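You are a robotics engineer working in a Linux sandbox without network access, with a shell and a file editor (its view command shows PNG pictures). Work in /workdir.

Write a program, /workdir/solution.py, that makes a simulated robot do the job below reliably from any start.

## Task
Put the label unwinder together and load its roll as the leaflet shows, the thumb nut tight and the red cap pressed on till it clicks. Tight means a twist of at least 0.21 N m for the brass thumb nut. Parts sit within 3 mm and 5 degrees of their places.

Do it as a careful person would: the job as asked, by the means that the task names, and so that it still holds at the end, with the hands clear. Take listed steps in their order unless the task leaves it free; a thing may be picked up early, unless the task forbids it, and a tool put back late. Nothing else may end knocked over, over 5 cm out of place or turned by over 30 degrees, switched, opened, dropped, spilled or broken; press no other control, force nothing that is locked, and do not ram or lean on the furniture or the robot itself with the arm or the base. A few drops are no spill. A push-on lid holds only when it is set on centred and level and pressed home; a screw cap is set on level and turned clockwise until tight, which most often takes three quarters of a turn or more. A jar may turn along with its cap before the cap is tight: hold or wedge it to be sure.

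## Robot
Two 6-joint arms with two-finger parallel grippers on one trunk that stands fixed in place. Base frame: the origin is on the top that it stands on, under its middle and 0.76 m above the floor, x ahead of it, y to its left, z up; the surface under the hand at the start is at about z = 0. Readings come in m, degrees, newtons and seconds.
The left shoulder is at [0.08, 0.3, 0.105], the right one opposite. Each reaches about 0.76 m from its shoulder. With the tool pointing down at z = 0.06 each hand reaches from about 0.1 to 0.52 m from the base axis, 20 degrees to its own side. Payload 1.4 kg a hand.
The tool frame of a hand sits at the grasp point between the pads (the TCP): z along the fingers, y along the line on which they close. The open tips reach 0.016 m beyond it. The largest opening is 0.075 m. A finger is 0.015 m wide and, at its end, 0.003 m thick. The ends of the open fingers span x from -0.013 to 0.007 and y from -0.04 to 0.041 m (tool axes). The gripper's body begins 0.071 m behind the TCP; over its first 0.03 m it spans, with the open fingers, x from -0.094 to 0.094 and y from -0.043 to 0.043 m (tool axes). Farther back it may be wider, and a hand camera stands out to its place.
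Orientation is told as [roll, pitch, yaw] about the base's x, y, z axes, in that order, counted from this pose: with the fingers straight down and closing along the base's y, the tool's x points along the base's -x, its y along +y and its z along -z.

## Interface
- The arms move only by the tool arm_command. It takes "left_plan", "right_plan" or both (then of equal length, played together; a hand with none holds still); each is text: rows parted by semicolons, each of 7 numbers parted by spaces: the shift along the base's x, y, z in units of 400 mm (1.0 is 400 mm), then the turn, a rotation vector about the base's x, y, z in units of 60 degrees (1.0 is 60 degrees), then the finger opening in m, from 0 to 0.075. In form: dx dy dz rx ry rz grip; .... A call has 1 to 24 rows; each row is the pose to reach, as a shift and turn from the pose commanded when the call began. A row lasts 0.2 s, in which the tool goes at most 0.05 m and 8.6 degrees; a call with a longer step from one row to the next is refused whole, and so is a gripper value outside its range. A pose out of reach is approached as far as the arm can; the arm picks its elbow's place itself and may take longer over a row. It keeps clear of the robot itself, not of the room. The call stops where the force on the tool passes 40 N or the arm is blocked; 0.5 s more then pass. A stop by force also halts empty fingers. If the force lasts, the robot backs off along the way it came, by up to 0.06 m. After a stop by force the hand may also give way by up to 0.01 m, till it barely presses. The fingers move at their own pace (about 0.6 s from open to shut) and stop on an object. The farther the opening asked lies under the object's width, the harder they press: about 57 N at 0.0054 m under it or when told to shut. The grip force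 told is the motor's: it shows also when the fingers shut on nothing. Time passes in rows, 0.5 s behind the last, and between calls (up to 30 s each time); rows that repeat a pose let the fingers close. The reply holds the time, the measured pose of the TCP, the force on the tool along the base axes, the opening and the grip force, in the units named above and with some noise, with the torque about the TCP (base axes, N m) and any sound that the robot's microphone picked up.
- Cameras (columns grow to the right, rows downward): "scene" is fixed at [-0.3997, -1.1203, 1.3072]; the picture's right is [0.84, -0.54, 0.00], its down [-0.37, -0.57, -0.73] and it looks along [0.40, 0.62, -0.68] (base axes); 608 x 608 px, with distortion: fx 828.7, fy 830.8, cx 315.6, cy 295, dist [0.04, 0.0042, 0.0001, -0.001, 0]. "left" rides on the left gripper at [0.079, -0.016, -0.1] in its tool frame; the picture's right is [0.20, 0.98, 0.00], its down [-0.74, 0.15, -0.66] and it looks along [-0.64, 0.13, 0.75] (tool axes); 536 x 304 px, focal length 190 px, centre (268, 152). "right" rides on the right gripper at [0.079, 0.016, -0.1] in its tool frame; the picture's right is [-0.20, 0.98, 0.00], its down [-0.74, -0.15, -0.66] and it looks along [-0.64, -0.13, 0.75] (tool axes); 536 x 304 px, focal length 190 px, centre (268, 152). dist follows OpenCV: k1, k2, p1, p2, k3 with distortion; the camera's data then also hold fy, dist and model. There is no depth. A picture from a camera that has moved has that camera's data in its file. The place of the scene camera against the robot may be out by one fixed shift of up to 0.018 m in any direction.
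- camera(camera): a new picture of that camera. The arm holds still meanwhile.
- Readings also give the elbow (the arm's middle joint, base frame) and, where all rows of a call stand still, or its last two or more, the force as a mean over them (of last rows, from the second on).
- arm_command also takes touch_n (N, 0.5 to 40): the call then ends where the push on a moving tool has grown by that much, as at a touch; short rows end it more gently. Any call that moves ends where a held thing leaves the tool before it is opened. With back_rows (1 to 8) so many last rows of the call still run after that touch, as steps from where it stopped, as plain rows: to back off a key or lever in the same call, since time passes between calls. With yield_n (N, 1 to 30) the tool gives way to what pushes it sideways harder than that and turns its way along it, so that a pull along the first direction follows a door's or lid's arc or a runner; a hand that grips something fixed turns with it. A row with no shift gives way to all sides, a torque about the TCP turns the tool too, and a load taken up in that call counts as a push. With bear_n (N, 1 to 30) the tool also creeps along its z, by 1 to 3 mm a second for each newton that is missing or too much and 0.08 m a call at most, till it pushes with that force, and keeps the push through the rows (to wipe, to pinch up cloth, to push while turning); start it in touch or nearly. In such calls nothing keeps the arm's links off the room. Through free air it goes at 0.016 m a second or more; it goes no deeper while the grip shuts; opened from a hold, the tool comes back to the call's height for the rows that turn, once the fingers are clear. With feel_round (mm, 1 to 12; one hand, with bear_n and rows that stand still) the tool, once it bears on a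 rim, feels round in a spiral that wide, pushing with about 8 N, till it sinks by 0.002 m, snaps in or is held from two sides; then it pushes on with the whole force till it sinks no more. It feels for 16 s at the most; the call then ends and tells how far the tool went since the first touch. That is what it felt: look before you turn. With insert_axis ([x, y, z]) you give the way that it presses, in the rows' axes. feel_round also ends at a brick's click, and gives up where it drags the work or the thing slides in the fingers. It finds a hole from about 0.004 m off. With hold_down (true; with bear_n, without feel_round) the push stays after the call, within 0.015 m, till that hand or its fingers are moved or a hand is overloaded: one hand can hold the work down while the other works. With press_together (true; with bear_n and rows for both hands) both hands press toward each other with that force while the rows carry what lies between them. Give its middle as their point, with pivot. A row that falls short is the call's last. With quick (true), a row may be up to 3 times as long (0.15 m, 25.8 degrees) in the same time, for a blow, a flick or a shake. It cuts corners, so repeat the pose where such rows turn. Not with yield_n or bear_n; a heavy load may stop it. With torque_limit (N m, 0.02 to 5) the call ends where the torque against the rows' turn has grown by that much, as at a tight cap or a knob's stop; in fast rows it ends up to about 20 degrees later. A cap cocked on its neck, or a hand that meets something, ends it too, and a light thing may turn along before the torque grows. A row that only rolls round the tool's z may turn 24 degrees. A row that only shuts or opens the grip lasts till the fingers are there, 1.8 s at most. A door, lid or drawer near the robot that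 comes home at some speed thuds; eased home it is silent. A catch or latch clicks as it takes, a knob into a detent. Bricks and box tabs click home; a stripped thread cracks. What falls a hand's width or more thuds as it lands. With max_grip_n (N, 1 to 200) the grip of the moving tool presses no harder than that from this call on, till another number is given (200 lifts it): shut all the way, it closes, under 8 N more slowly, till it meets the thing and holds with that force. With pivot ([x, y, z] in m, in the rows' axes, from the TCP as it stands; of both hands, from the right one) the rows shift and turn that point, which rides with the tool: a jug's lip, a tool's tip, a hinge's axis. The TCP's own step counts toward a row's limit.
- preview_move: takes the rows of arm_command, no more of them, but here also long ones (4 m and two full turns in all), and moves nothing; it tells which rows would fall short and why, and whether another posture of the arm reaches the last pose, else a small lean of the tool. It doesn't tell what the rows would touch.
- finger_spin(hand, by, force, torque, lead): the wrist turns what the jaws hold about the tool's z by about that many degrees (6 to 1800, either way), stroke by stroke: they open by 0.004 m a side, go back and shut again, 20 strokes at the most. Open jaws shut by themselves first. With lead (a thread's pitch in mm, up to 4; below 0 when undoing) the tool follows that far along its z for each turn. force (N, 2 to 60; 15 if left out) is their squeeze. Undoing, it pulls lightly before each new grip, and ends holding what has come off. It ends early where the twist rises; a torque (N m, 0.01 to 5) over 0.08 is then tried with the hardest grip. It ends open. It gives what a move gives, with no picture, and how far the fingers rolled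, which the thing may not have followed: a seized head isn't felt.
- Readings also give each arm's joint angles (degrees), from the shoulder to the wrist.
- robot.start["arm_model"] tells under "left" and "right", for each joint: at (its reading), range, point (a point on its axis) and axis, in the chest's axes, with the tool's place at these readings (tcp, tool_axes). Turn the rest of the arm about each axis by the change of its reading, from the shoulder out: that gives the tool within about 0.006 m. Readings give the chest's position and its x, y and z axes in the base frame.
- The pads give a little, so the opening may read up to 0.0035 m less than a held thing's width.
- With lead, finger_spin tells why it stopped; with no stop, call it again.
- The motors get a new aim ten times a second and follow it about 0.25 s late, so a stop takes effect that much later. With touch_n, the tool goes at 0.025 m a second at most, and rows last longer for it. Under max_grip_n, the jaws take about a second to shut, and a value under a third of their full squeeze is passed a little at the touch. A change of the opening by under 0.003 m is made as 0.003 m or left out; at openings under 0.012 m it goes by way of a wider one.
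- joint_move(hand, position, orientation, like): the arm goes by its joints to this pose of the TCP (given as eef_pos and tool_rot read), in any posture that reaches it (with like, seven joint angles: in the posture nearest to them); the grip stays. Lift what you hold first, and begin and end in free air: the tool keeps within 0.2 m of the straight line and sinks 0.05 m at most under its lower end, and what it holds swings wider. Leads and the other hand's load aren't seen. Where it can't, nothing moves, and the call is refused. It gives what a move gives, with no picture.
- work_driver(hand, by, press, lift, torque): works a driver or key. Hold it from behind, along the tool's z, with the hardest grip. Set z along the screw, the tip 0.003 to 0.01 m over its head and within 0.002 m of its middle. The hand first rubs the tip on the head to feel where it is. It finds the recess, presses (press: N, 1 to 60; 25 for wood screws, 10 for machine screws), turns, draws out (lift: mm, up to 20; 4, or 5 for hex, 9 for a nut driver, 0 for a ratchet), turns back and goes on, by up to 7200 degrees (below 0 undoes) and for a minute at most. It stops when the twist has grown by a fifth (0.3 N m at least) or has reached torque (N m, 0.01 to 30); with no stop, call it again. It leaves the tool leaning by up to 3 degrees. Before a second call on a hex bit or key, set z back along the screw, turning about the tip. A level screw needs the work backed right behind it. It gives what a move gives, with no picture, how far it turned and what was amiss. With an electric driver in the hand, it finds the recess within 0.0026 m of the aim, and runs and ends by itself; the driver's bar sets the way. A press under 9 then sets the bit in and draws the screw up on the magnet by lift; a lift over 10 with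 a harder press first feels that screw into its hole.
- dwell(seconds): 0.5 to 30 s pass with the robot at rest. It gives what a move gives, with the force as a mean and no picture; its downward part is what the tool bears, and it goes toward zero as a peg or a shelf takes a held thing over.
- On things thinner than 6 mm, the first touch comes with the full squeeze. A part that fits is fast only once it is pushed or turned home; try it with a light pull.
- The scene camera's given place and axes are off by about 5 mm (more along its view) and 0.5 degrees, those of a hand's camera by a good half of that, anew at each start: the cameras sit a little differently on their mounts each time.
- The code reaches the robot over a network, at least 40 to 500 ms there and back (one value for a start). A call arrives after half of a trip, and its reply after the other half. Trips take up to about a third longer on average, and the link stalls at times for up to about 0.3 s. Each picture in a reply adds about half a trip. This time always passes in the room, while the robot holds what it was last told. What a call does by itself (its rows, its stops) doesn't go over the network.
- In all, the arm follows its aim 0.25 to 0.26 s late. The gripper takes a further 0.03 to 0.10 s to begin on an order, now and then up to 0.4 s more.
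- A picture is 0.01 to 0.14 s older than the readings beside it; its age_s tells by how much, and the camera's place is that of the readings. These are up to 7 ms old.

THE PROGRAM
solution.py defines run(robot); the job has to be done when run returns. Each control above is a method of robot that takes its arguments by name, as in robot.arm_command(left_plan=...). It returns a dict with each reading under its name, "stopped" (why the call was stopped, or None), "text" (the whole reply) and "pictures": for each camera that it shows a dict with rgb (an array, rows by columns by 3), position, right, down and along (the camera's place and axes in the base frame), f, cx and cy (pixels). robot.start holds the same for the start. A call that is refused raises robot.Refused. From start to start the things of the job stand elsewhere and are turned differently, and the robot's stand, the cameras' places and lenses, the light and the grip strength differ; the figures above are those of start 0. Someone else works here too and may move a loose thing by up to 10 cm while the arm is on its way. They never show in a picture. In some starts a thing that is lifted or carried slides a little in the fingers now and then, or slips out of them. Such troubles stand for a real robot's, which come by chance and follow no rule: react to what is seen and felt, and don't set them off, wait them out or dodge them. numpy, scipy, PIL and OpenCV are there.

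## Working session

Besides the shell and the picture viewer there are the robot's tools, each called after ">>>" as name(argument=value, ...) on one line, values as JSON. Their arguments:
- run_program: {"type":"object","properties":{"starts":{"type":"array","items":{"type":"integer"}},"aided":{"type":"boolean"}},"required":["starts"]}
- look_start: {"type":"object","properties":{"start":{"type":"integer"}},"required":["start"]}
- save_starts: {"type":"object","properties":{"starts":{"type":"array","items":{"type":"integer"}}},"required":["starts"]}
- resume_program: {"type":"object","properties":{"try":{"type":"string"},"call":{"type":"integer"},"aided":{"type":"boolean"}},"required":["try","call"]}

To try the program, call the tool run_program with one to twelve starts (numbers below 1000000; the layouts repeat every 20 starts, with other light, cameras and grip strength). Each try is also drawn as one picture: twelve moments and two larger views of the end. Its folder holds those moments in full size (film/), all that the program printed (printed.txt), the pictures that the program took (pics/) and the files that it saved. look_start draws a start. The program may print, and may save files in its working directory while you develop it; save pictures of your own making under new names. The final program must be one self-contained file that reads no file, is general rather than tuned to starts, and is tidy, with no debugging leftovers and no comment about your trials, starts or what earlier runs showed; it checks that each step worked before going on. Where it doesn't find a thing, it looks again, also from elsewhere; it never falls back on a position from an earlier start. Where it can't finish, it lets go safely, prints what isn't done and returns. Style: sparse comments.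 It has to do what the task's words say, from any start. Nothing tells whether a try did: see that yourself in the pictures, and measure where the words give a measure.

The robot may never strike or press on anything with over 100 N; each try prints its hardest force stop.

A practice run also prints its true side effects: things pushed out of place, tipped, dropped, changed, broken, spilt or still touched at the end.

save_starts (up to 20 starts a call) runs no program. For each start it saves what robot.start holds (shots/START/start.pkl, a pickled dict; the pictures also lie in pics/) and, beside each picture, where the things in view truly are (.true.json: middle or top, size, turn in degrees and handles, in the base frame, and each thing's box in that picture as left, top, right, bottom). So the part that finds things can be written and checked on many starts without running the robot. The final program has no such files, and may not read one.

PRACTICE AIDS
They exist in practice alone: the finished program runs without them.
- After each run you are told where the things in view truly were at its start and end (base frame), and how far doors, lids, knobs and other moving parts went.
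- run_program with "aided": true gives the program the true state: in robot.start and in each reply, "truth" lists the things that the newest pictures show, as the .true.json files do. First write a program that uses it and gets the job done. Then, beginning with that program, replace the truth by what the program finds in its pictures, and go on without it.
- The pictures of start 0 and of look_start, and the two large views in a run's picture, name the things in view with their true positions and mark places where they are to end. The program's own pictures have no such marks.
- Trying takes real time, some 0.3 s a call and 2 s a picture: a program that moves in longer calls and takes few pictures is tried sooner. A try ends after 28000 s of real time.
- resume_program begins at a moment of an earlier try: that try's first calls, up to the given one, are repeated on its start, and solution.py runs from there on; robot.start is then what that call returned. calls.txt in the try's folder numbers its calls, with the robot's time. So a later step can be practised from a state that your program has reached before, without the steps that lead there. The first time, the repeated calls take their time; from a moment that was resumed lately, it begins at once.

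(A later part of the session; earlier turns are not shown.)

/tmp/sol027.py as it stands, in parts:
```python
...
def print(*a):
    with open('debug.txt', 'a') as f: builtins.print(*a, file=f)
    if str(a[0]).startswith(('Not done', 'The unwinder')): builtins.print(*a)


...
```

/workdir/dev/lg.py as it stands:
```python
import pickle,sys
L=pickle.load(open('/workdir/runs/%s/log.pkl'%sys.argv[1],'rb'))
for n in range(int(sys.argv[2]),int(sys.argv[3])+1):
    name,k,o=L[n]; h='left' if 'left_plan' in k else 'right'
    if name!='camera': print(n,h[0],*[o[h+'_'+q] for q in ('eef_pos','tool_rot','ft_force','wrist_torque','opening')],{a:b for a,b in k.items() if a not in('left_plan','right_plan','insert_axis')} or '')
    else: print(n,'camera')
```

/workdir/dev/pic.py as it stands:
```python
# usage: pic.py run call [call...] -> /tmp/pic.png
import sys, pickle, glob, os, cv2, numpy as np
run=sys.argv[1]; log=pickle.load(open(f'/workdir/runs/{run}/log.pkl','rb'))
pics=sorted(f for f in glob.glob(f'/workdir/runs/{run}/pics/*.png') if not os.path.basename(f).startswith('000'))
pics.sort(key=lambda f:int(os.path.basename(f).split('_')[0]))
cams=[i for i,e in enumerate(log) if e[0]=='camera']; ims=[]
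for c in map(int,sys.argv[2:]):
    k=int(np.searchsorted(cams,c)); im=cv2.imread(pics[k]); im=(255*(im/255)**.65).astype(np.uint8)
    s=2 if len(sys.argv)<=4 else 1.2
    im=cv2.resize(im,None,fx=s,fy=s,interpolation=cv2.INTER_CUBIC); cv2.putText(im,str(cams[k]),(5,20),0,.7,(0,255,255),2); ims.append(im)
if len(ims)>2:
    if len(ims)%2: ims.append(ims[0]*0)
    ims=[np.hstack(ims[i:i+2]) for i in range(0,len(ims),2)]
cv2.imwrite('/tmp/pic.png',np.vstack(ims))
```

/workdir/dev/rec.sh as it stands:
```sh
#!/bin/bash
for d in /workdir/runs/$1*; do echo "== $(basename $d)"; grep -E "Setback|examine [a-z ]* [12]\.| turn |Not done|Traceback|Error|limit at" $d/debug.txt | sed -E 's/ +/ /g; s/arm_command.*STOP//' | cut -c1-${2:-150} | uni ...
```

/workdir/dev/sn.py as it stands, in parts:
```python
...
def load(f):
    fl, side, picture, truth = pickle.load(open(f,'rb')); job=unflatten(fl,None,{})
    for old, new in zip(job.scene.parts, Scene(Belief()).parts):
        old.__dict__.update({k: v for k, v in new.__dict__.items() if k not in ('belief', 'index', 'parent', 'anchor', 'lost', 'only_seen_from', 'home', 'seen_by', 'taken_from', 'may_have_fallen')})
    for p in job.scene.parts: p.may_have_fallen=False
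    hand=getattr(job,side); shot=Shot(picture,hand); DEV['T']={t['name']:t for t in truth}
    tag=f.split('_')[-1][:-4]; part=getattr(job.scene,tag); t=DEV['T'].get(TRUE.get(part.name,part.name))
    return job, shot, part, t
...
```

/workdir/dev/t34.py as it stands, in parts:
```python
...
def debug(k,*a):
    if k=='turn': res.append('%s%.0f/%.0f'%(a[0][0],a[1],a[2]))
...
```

View /tmp/pic.png

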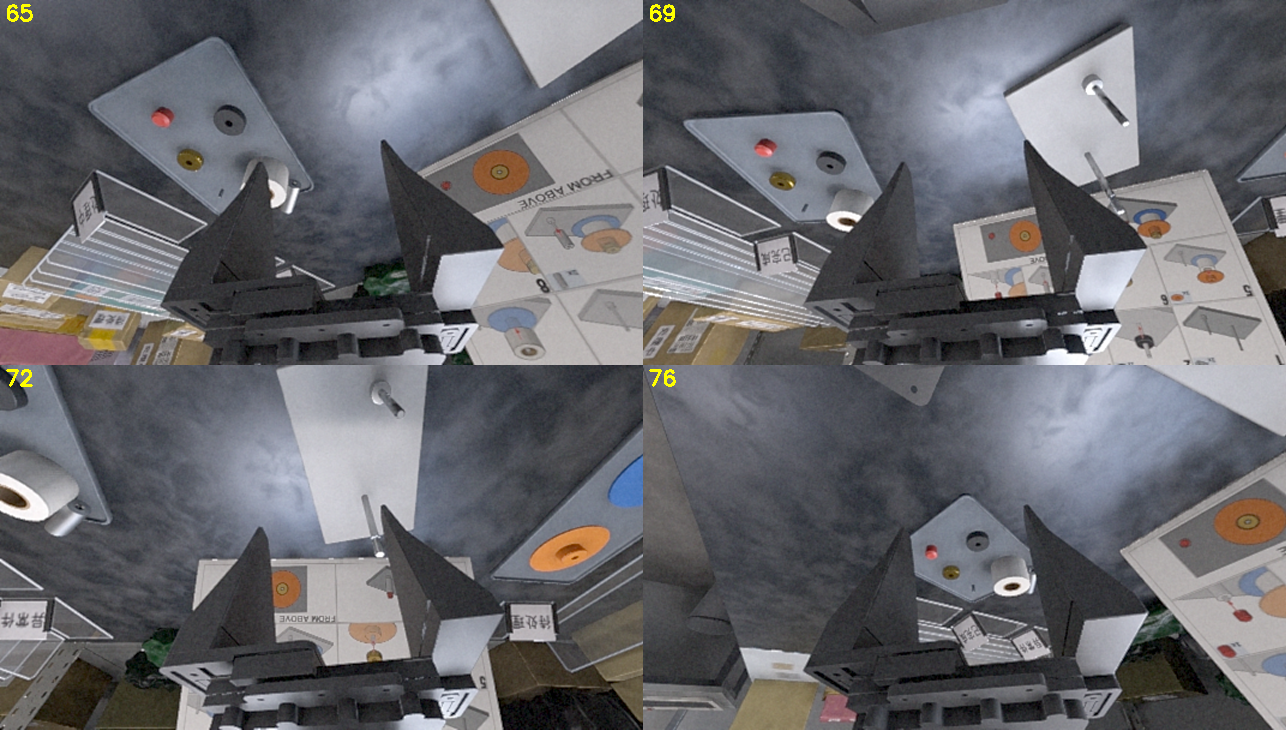

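```bash
cd /workdir/dev; ./rec.sh 027_start10; ./rec.sh 027_start2 | head -30; grep -n -E "grasp|held|Setback|max_grip" ../runs/027_start10/debug.txt | tail -22 | cut -c1-190
```

```text
== 027_start10
Setback: TEST DROP guide roller.
#69 examine guide roller 1.62 [ 354.7 -322.3 7.7] [ 0.23 -0.97 0.01] true ([0.37, -0.32, 0.01], 90)
#77 examine guide roller 1.74 [ 353.4 -320.7 11.7] [-0.24 0.97 -0. ] true ([0.37, -0.32, 0.01], 90)
#79 turn right -30.0 59.91 [ 0.24 -0.382 0. ] 60.0
#110 examine guide roller 1.64 [ 240.7 -383. 28.3] [-0.01 0.01 1. ] true ([0.257, -0.383, 0.025], 179)
#118 examine guide roller 1.71 [ 240.8 -383.8 25.6] [-0. -0. 1.] true ([0.257, -0.383, 0.025], 179)
Setback: TEST DROP red cap.
#181 examine red cap 1.55 [ 222.4 -562. 15.8] [ 0.17 0.68 -0.72] true ([0.239, -0.561, 0.014], 135)
#189 examine red cap 1.51 [ 223.2 -563.2 14.4] [ 0.2 0.68 -0.71] true ([0.239, -0.561, 0.014], 135)
#191 turn right 10.98 -34.0 [ 0.24 -0.382 0. ] 60.0
Setback: the fingers did not close on the red cap.
#213 examine red cap 1.64 [ 224.5 -562.5 14.7] [ 0.21 0.69 -0.69] true ([0.24, -0.561, 0.014], 135)
#221 examine red cap 1.61 [ 224. -563.2 14.7] [ 0.21 0.68 -0.71] true ([0.24, -0.561, 0.014], 135)
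#223 turn right -0.0 0.0 [ 0.24 -0.382 0. ] 60.0
Setback: the fingers did not close on the red cap.
#244 examine red cap 1.62 [ 226.3 -563.5 14.1] [ 0.23 0.71 -0.67] true ([0.242, -0.562, 0.014], 135)
#252 examine red cap 1.64 [ 226.4 -564. 14.6] [ 0.22 0.67 -0.71] true ([0.242, -0.562, 0.014], 135)
#254 turn right 11.0 -34.0 [ 0.24 -0.382 0. ] 60.0
Setback: the fingers did not close on the red cap.
#273 examine red cap 1.11 [ 305. -500.3 16.6] [-0.48 0.55 -0.69] true ([0.243, -0.562, 0.014], 135)
#284 examine red cap 1.62 [ 227.7 -563. 14.5] [ 0.22 0.7 -0.68] true ([0.243, -0.562, 0.014], 135)
#292 examine red cap 1.61 [ 227.4 -563.9 15.1] [ 0.22 0.67 -0.7 ] true ([0.243, -0.562, 0.014], 135)
#294 turn right 10.82 -34.0 [ 0.24 -0.382 0. ] 60.0
Setback: the fingers did not close on the red cap.
#313 examine red cap 1.12 [ 306.1 -500.8 16. ] [-0.55 0.45 -0.7 ] true ([0.244, -0.562, 0.014], 135)
#324 examine red cap 1.59 [ 229.4 -564. 14.5] [ 0.22 0.69 -0.69] true ([0.244, -0.562, 0.014], 135)
#332 examine red cap 1.57 [ 228.4 -564. 14.9] [ 0.22 0.67 -0.71] true ([0.244, -0.562, 0.014], 135)
#334 turn right -0.0 0.0 [ 0.24 -0.382 0. ] 60.0
Setback: the fingers did not close on the red cap.
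== 027_start2
Setback: TEST DROP guide roller.
#66 examine guide roller 1.35 [ 314. -539.5 33. ] [ 0.01 -0. 1. ] true ([0.326, -0.543, 0.029], 0)
#74 examine guide roller 1.40 [ 314.1 -541.7 31.9] [-0. 0.01 1. ] true ([0.326, -0.543, 0.029], 0)
Setback: TEST DROP guide roller.
#102 examine guide roller 1.29 [ 312.8 -585.3 18.5] [-0.11 0.94 0.32] true ([0.321, -0.592, 0.016], 104)
#110 examine guide roller 1.30 [ 311.2 -589.1 16.2] [-0.02 0.97 0.24] true ([0.321, -0.592, 0.016], 104)
#116 turn right -0.0 0.0 [0.28 0.04 0. ] -75.0
Setback: the guide roller slipped out of the fingers.
#141 examine guide roller 1.53 [ 312.5 -585.2 15.5] [-0.03 0.97 0.25] true ([0.32, -0.588, 0.016], 105)
#149 examine guide roller 1.41 [ 310.7 -583.1 17.5] [-0.01 0.96 0.27] true ([0.32, -0.588, 0.016], 105)
#155 turn right -22.0 52.47 [0.28 0.04 0. ] -75.0
#189 examine guide roller 1.53 [278.2 44.3 24.2] [-0. -0.03 1. ] true ([0.296, 0.036, 0.025], 180)
#198 examine guide roller 1.42 [277.7 42. 27.9] [-0.01 0. 1. ] true ([0.296, 0.036, 0.025], 180)
Setback: the guide roller slipped out of the fingers.
== 027_start24
Setback: TEST DROP guide roller.
      2 Setback: the guide roller was not found.
230:#129 held guide roller [-2.8 -0.1 29.3] dx [-0.1 -0.1  0.7] [-0.6 -0.9  0. ] op 0.0209 30.3 F [0.3 1.1 0.1]
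232:#131 held guide roller [-3.3  0.  29.4] dx [0.4 0.  0.7] [-0.5 -1.3  0. ] op 0.0209 30.6 F [-1.5  0.7 -1.1]
261:#162 grasp miss (tool) [-0.1 -0.   0.1] [-0.2  0.1 -0. ] F [0.  0.1 0.4]
262:#163 arm_command {'max_grip_n': 30} t 341.5 F [0.0, 0.1, 1.1] M [0.01, 0.0, 0.02] op 0.0169 30.1 STOP None []
264:#164 held red cap [-1.3  0.2 17.2] dx [ 0.   0.2 -0.2] [-0.1  0.1 -0. ] op 0.0169 30.1 F [0.  0.1 1.1]
266:#166 held red cap [-1.3  0.2 17.3] dx [ 0.1  0.2 -0.3] [-0.2  0.2  0. ] op 0.0169 30.5 F [-0.6  1.5 -0.8]
268:Setback: TEST DROP red cap.
348:#201 grasp miss (tool) [-1.3 -0.2  0.3] [-0.  -0.5  0.3] F [-0.4 -0.9  0.3]
349:#202 arm_command {'max_grip_n': 30} t 439.8 F [0.0, -0.6, 1.9] M [-0.03, 0.05, 0.1] op 0.0198 30.2 STOP None []
350:Setback: the fingers did not close on the red cap.
419:#232 grasp miss (tool) [ 0.5 -0.3  1.4] [ 0.   0.1 -0.2] F [ 0.9 -0.2  0. ]
420:#233 arm_command {'max_grip_n': 30} t 532.9 F [-0.4, 0.7, 0.7] M [-0.03, 0.02, 0.04] op 0.0198 30.4 STOP None []
421:Setback: the fingers did not close on the red cap.
489:#264 grasp miss (tool) [-0.2 -0.3 -0.3] [ 0.1 -0.1  0. ] F [0.5 0.2 0.4]
490:#265 arm_command {'max_grip_n': 30} t 628.6 F [0.3, 0.1, -0.1] M [0.03, 0.08, 0.04] op 0.0198 31.2 STOP None []
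491:Setback: the fingers did not close on the red cap.
559:#304 grasp miss (tool) [ 0.  -0.9  1.4] [0.2 0.1 0.2] F [-0.4  0.2  0.4]
560:#305 arm_command {'max_grip_n': 30} t 753.0 F [-1.6, 0.9, -0.9] M [0.0, -0.03, 0.02] op 0.0198 31.0 STOP None []
561:Setback: the fingers did not close on the red cap.
627:#344 grasp miss (tool) [-0.2  0.2 -0.2] [ 0.1 -0.   0. ] F [ 0.5 -0.4  0. ]
628:#345 arm_command {'max_grip_n': 30} t 883.3 F [-0.4, -1.0, 0.5] M [-0.01, 0.03, 0.0] op 0.0198 30.6 STOP None []
629:Setback: the fingers did not close on the red cap.
```

```bash
cd /workdir/dev; python3 pic.py 027_start10 189 201; python3 lg.py 027_start2 108 130; python3 lg.py 027_start2 198 230
```

```text
108 camera
109 r [0.3136, -0.6061, 0.078] [-2.7, -5.6, -49.5] [-2.3, 1.7, -1.5] [-0.03, -0.02, 0.01] 0.0749 
110 camera
111 r [0.1981, -0.3002, 0.1489] [-1.2, -5.2, 0.9] [0.5, -1.6, 1.2] [0.0, -0.01, -0.01] 0.0749 
112 camera
113 r [0.194, -0.3349, 0.1487] [-3.0, -4.7, 10.7] [0.7, -0.1, 1.4] [0.01, -0.02, -0.03] 0.0749 
114 camera
115 r [0.203, -0.0124, 0.1454] [-0.6, -5.1, 62.5] [-1.3, -2.8, -0.6] [0.06, 0.0, 0.01] 0.0749 
116 camera
117 r [0.2683, -0.5419, 0.1817] [-2.2, -21.6, -47.2] [1.8, -0.1, 0.0] [0.01, 0.08, -0.04] 0.0441 
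118 r [0.3139, -0.598, 0.0914] [1.8, -6.7, -89.5] [-0.6, 1.0, -0.3] [-0.02, 0.02, 0.06] 0.0441 
119 camera
120 r [0.3143, -0.5996, 0.058] [2.7, -6.3, -89.7] [2.0, -2.5, 0.9] [0.0, 0.04, -0.01] 0.0441 
121 r [0.3139, -0.5975, 0.0551] [2.3, -5.9, -89.6] [-1.3, 1.4, 0.6] [0.01, 0.0, 0.05] 0.0441 
122 camera
123 r [0.3134, -0.5982, 0.0465] [2.7, -6.2, -89.8] [2.1, -1.7, 0.4] [-0.02, 0.02, -0.04] 0.0441 
124 r [0.3135, -0.5984, 0.041] [2.8, -6.4, -89.9] [0.3, -1.3, 0.4] [0.0, 0.0, 0.0] 0.0441 
125 r [0.3134, -0.5992, 0.0336] [2.8, -6.4, -89.9] [2.2, -1.9, 0.0] [0.04, 0.04, 0.0] 0.0441 
126 r [0.3132, -0.5983, 0.031] [2.8, -6.4, -89.9] [0.0, 0.2, 0.2] [-0.01, 0.05, 0.0] 0.0441 
127 camera
128 r [0.3127, -0.5979, 0.0308] [2.6, -6.3, -89.9] [0.9, -1.5, 3.3] [0.03, 0.04, 0.01] 0.0215 {'max_grip_n': 30}
129 camera
130 r [0.3122, -0.5968, 0.0854] [2.3, -5.9, -90.0] [-0.4, -0.2, 0.5] [0.0, 0.03, -0.01] 0.0 
198 camera
199 l [0.2342, -0.1229, 0.1578] [-1.1, -17.7, -68.1] [-1.2, 4.4, -2.3] [-0.02, -0.06, 0.03] 0.0749 
200 camera
201 l [0.2165, -0.0974, 0.1466] [-4.0, -9.4, -19.5] [0.5, -1.3, -0.1] [0.03, -0.01, -0.05] 0.0749 
202 l [0.2178, -0.0941, 0.1512] [-4.3, -9.9, -18.7] [0.6, -2.6, 1.4] [0.03, 0.04, -0.01] 0.0749 
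203 camera
204 l [0.223, -0.0938, 0.1507] [2.4, -12.3, -118.6] [1.1, -1.9, 1.5] [0.03, -0.07, 0.09] 0.0749 
205 camera
206 l [0.212, -0.0876, 0.1585] [-1.2, -32.1, -69.8] [-0.3, -2.1, -0.9] [-0.01, -0.03, -0.01] 0.0749 
207 camera
208 l [0.2065, -0.0677, 0.1532] [-1.5, -10.5, -69.1] [-1.1, 3.7, -2.6] [-0.08, -0.02, -0.03] 0.0749 
209 camera
210 l [0.2871, 0.021, 0.0961] [-4.2, -16.8, -10.0] [2.0, -1.5, 0.3] [0.05, 0.03, -0.01] 0.0441 
211 camera
212 l [0.2866, 0.0236, 0.0636] [-3.8, -17.4, -9.7] [-0.3, 0.5, 0.5] [0.02, 0.02, -0.04] 0.0441 
213 l [0.2876, 0.0225, 0.0606] [-4.0, -17.6, -9.7] [0.6, -0.5, 0.8] [0.02, 0.01, 0.01] 0.0441 
214 camera
215 l [0.2874, 0.0225, 0.0514] [-4.1, -17.8, -10.0] [-0.5, -1.3, 0.3] [-0.01, 0.01, 0.05] 0.0441 
216 l [0.2873, 0.0228, 0.0428] [-3.8, -17.4, -10.1] [-0.8, 0.7, 0.8] [0.02, -0.01, 0.0] 0.0441 
217 l [0.2874, 0.0219, 0.0397] [-4.0, -17.7, -10.1] [1.0, 0.1, 0.0] [0.01, 0.0, -0.01] 0.0441 
218 l [0.288, 0.0225, 0.0363] [-3.9, -17.6, -10.0] [-1.3, 1.6, 0.1] [0.05, 0.0, 0.01] 0.0441 
219 l [0.286, 0.0224, 0.0346] [-3.8, -17.4, -10.2] [-0.2, -0.3, 0.4] [0.0, -0.01, 0.0] 0.0441 
220 camera
221 l [0.2851, 0.0225, 0.034] [-3.8, -17.4, -10.2] [-0.5, -0.6, 0.1] [-0.01, 0.0, -0.01] 0.0211 {'max_grip_n': 30}
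222 camera
223 l [0.286, 0.0248, 0.0891] [-3.3, -16.9, -10.1] [0.6, -0.9, -0.4] [-0.03, -0.02, 0.04] 0.0211 
224 camera
225 l [0.2869, 0.0235, 0.1374] [-2.6, -18.6, -36.0] [-1.1, 1.4, -0.7] [-0.05, -0.02, 0.07] 0.0 
226 l [0.2866, 0.0232, 0.1372] [-2.6, -18.6, -36.1] [-0.3, -0.3, -0.5] [-0.05, -0.01, -0.01] 0.0199 
227 l [0.2869, 0.0239, 0.1512] [-2.6, -18.8, -36.0] [-0.5, 1.2, -2.2] [-0.05, -0.04, 0.0] 0.0199 Traceback (most recent call last):
  File "/workdir/dev/lg.py", line 4, in <module>
    name,k,o=L[n]; h='left' if 'left_plan' in k else 'right'
             ~^^^
IndexError: list index out of range
```

View /tmp/pic.png

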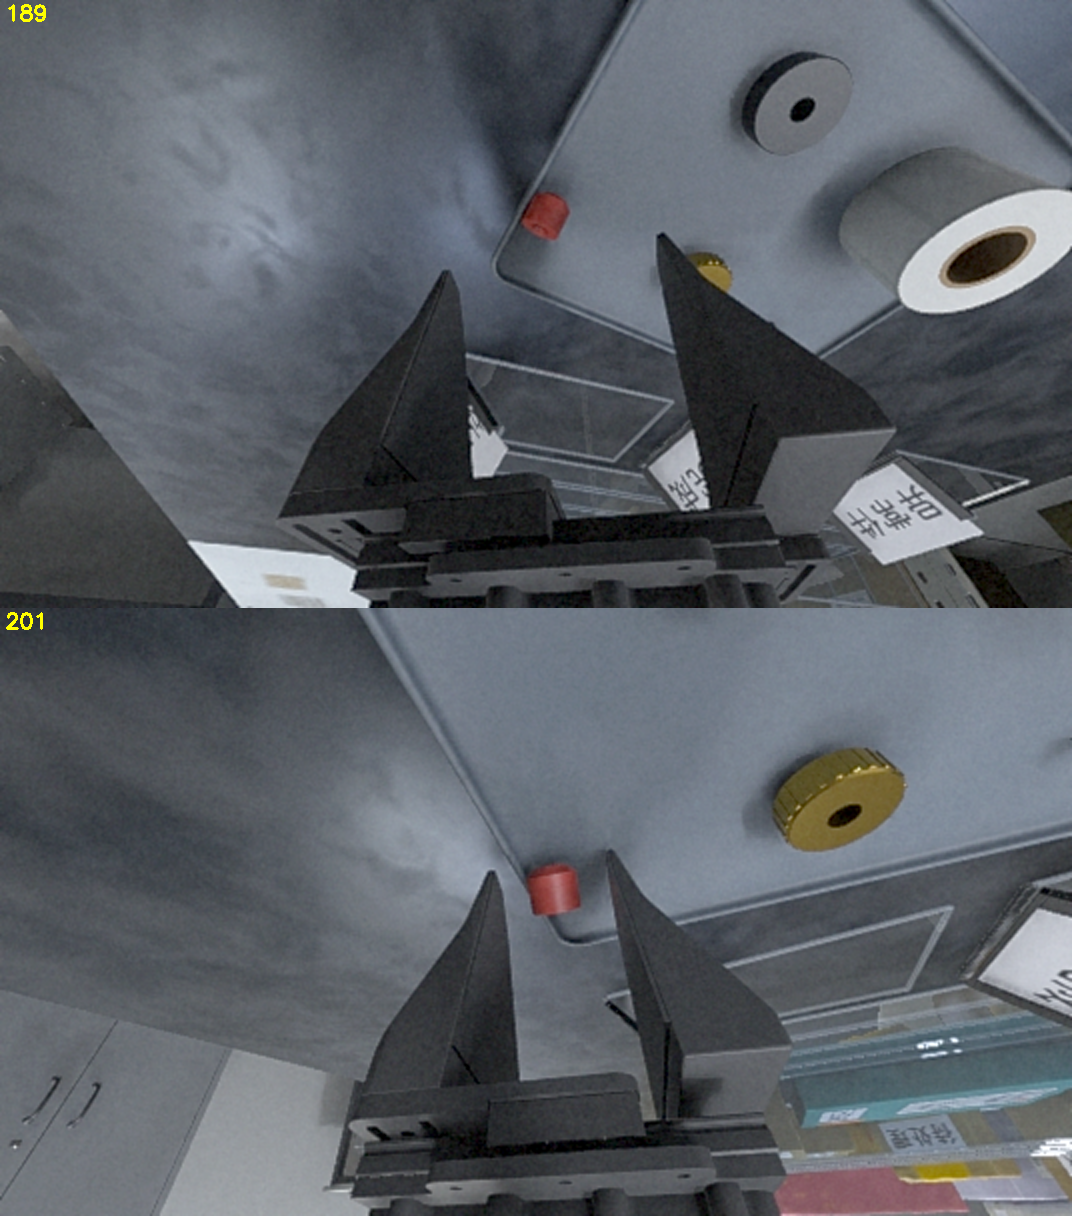

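```bash
cd /workdir; ls shots | head -30; ls shots/0 shots/0/pics; python3 - <<'E'
import json,glob,numpy as np
for s in range(20):
    T={}
    for f in glob.glob(f'/workdir/shots/{s}/pics/*.true.json'):
        d=json.load(open(f))
        for t in (d if isinstance(d,list) else d.get('things',[])): T[t['name']]=t
    if s==0: print(list(T)); print([T[k] for k in T if 'tray' in k])
    tr=T.get('parts tray')
    if not tr: continue
    a=np.radians(tr.get('turn',tr.get('yaw',0))); R=np.array([[np.cos(a),np.sin(a)],[-np.sin(a),np.cos(a)]])
    print(s,tr['size'],round(np.degrees(a)),[tuple((R@(np.array(T[k]['centre'][:2])-tr['centre'][:2])*1e3).round().astype(int).tolist()) if k in T else None for k in ['blank label roll','guide roller','brake collar','brass thumb nut','red post cap']])
E
```

```text
0
1
10
11
12
13
14
15
16
17
18
19
2
3
4
5
6
7
8
9
shots/0:
pics
start.pkl

shots/0/pics:
000_left.json
000_left.png
000_left.true.json
000_right.json
000_right.png
000_right.true.json
000_scene.json
000_scene.png
000_scene.true.json
['unwinder base', 'brake collar', 'blue hub flange', 'blank label roll', 'orange top flange', 'guide roller', 'brass thumb nut', 'red post cap', 'unwinder parts tray', 'flange tray', 'status card', 'done sign stand', 'in-progress sign stand', 'left end divider']
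[{'name': 'unwinder parts tray', 'centre': [0.441, -0.341, 0.01], 'size': [0.18, 0.22, 0.019], 'yaw': -79.0, 'tilt': 0, 'foot_top_z': [0.0, 0.019]}, {'name': 'flange tray', 'centre': [0.396, 0.402, 0.005], 'size': [0.16, 0.28, 0.009], 'yaw': -92.0, 'tilt': 0, 'foot_top_z': [0.0, 0.009], 'box': [267, 0, 509, 181]}]
```

```bash
cd /workdir; python3 - <<'E'
import json,glob,numpy as np
for s in range(20):
    T={}
    for f in glob.glob(f'/workdir/shots/{s}/pics/*.true.json'):
        d=json.load(open(f))
        for t in (d if isinstance(d,list) else d.get('things',[])): T[t['name']]=t
    tr=T.get('unwinder parts tray')
    if not tr: continue
    a=np.radians(tr['yaw']); R=np.array([[np.cos(a),np.sin(a)],[-np.sin(a),np.cos(a)]])
    print(s,tr['size'],tr['centre'][:2],round(np.degrees(a)),[tuple((R@(np.array(T[k]['centre'][:2])-tr['centre'][:2])*1e3).round().astype(int).tolist()) if k in T else None for k in ['blank label roll','guide roller','brake collar','brass thumb nut','red post cap']])
E
```

```text
0 [0.18, 0.22, 0.019] [0.441, -0.341] -79 [(-40, 56), (44, 61), (-46, -35), (35, -10), (19, -68)]
1 [0.18, 0.22, 0.019] [0.332, -0.324] -77 [(-41, 55), (45, 60), (-45, -35), (35, -10), (20, -68)]
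2 [0.18, 0.22, 0.019] [0.259, -0.481] -94 [(-40, 55), (45, 60), (-46, -34), (35, -10), (20, -68)]
3 [0.18, 0.22, 0.019] [0.418, -0.555] -83 [(-40, 55), (46, 60), (-45, -35), (35, -10), (20, -68)]
4 [0.18, 0.22, 0.019] [0.253, -0.571] -106 [(-41, 55), (44, 60), (-45, -35), (34, -10), (19, -67)]
5 [0.18, 0.22, 0.019] [0.463, -0.319] -84 [(-40, 56), (45, 61), (-45, -35), (35, -10), (20, -67)]
6 [0.18, 0.22, 0.019] [0.442, -0.431] -91 [(-41, 55), (44, 61), (-45, -35), (35, -9), (20, -68)]
7 [0.18, 0.22, 0.019] [0.452, -0.433] -80 [(-39, 55), (46, 60), (-45, -35), (36, -10), (20, -69)]
8 [0.18, 0.22, 0.019] [0.344, -0.347] -82 [(-41, 55), (45, 60), (-44, -35), (35, -10), (21, -68)]
9 [0.18, 0.22, 0.019] [0.299, -0.549] -77 [(-40, 55), (46, 59), (-45, -35), (36, -10), (20, -68)]
10 [0.18, 0.22, 0.019] [0.341, -0.538] -99 [(-40, 54), (45, 60), (-45, -35), (35, -11), (21, -69)]
11 [0.18, 0.22, 0.019] [0.369, -0.528] -76 [(-41, 56), (45, 60), (-45, -35), (35, -10), (20, -68)]
12 [0.18, 0.22, 0.019] [0.271, -0.606] -83 [(-41, 55), (45, 61), (-45, -35), (35, -9), (20, -68)]
13 [0.18, 0.22, 0.019] [0.345, -0.443] -94 [(-40, 54), (45, 60), (-45, -35), (35, -11), (20, -68)]
14 [0.18, 0.22, 0.019] [0.365, -0.336] -69 [(-40, 55), (45, 60), (-46, -35), (35, -10), (20, -69)]
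15 [0.18, 0.22, 0.019] [0.295, -0.471] -88 [(-40, 54), (45, 59), (-45, -35), (35, -10), (20, -68)]
16 [0.18, 0.22, 0.019] [0.443, -0.412] -85 [(-40, 56), (45, 59), (-46, -34), (34, -10), (19, -68)]
17 [0.18, 0.22, 0.019] [0.469, -0.412] -89 [(-40, 55), (45, 59), (-46, -35), (35, -11), (20, -68)]
18 [0.18, 0.22, 0.019] [0.417, -0.573] -97 [(-40, 56), (45, 61), (-45, -35), (35, -10), (20, -68)]
19 [0.18, 0.22, 0.019] [0.26, -0.389] -89 [(-40, 55), (44, 60), (-45, -35), (35, -10), (20, -68)]
```

```bash
cd /workdir; python3 - <<'E'
import glob,re,collections,numpy as np
D=collections.defaultdict(list)
for f in glob.glob('runs/*/debug.txt'):
    for l in open(f):
        m=re.match(r'#\d+ held ([a-z ]+) \[.* op (\S+) ',l)
        if m: D[m[1]].append(float(m[2])*1e3)
W={'brake collar':33.4,'blue hub flange':24.4,'label roll':58.2,'orange top flange':31.8,'thumb nut':28.2,'guide roller':21.8,'red cap':17.8}
for k,v in D.items(): print(k,len(v),(np.percentile(v,[0,2,50,98,100])-W[k]).round(1))
E
cat dev/t34.py; cat dev/ed.py
```

```text
red cap 140 [-3.3 -2.2 -0.8 -0.5 -0.4]
thumb nut 144 [-0.9 -0.9 -0.3  0.1  0.1]
brake collar 109 [-1.7 -1.7 -1.  -0.3  0.2]
guide roller 194 [-1.4 -1.4 -0.9 -0.3  1.3]
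blue hub flange 91 [-1.8 -1.7 -1.2 -0.9  0.9]
label roll 86 [-2.6 -2.5 -1.4 -0.7 -0.6]
orange top flange 87 [-2.  -2.  -1.4 -0.6 -0.1]
# Monte Carlo: a lying roller somewhere between its home and the post, with the stack on the spindle
import sys, os, pickle, glob
os.makedirs('/tmp/rp',exist_ok=True); os.chdir('/tmp/rp')
exec(open('/workdir/solution.py').read())
res=[]
def debug(k,*a):
    if k=='turn': res.append('%s%.0f/%.0f'%(a[0][0],a[1],a[2]))
class Stop(Exception): pass
def stop(*a): raise Stop
busyness=lambda s,spots,r: np.zeros(len(spots))
files=sorted(glob.glob('/workdir/runs/020_*/state_thumb.pkl'))[int(sys.argv[1])::2]
for f in files:
    rng=np.random.default_rng(1); job=restore(None,f); sc=job.scene; part=sc.roller; R=job.right; t0=time.time(); res.clear()
    for p in sc.parts: p.__dict__.setdefault('may_have_fallen',False)
    job.travel=lambda *a: None; job.pick=stop
    for h in (job.right,job.left): h.shoot=lambda: None
    (r0,b0),(r1,b1)=R.chain.polar(part.home),R.chain.polar(sc.base.at(POST,0))
    for i in range(8):
        while True:
            s=[0,0,0,.3,.5,.7,.9,1][i]; r=np.interp(s,[0,.25,.75,1],[r0,min(r0,.27),min(r0,.27),r1])
            spot=R.chain.root+r*heading(b0+(b1-b0)*np.interp(s,[.2,.8],[0,1]))+np.r_[rng.normal(0,.035,2),0]
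            spot[2]=PLATE_TOP if sc.base.distance(spot)==0 else .004*(s==0)
            if level_gap(spot,sc.base.at(SPINDLE,0))>.065 and level_gap(spot,sc.base.at(POST,0))>.025 and not 0<sc.base.distance(spot)<.015: break
        part.put(part.resting(spot,rot(UP*rng.uniform(0,6.3))@rot([0,np.pi/2,0])),MM)
        try: job.turn_over(part,(1,.91,.84,0))
        except Stop: pass
        except Setback:
            res.append('NONE(s%.1f r%.2f x%.2f sp%.0f po%.0f sw%.0f bays%d)'%(s,R.chain.polar(spot)[0],spot[0],level_gap(spot,sc.base.at(SPINDLE,0))*1e3,level_gap(spot,sc.base.at(POST,0))*1e3,((np.arctan2(*part.pose()[1::-1,2])-R.chain.polar(spot)[1])/DEG+90)%180-90,len(list(islice(job.bays(R,part),6)))))
    builtins.print(f.split('/')[-2][4:],'%.0fs'%(time.time()-t0),*res,flush=True)
def sub(path, old, new, count=1):
    s=open(path).read()
    assert s.count(old)>=1, (path, old)
    assert count!=1 or s.count(old)==1, (path, old, s.count(old))
    open(path,'w').write(s.replace(old,new))
def cut(path, start, end, new):
    s=open(path).read()
    assert s.count(start)==1, (path, start, s.count(start))
    i=s.index(start); j=s.index(end,i) if end else len(s)
    open(path,'w').write(s[:i]+new+s[j:])
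```

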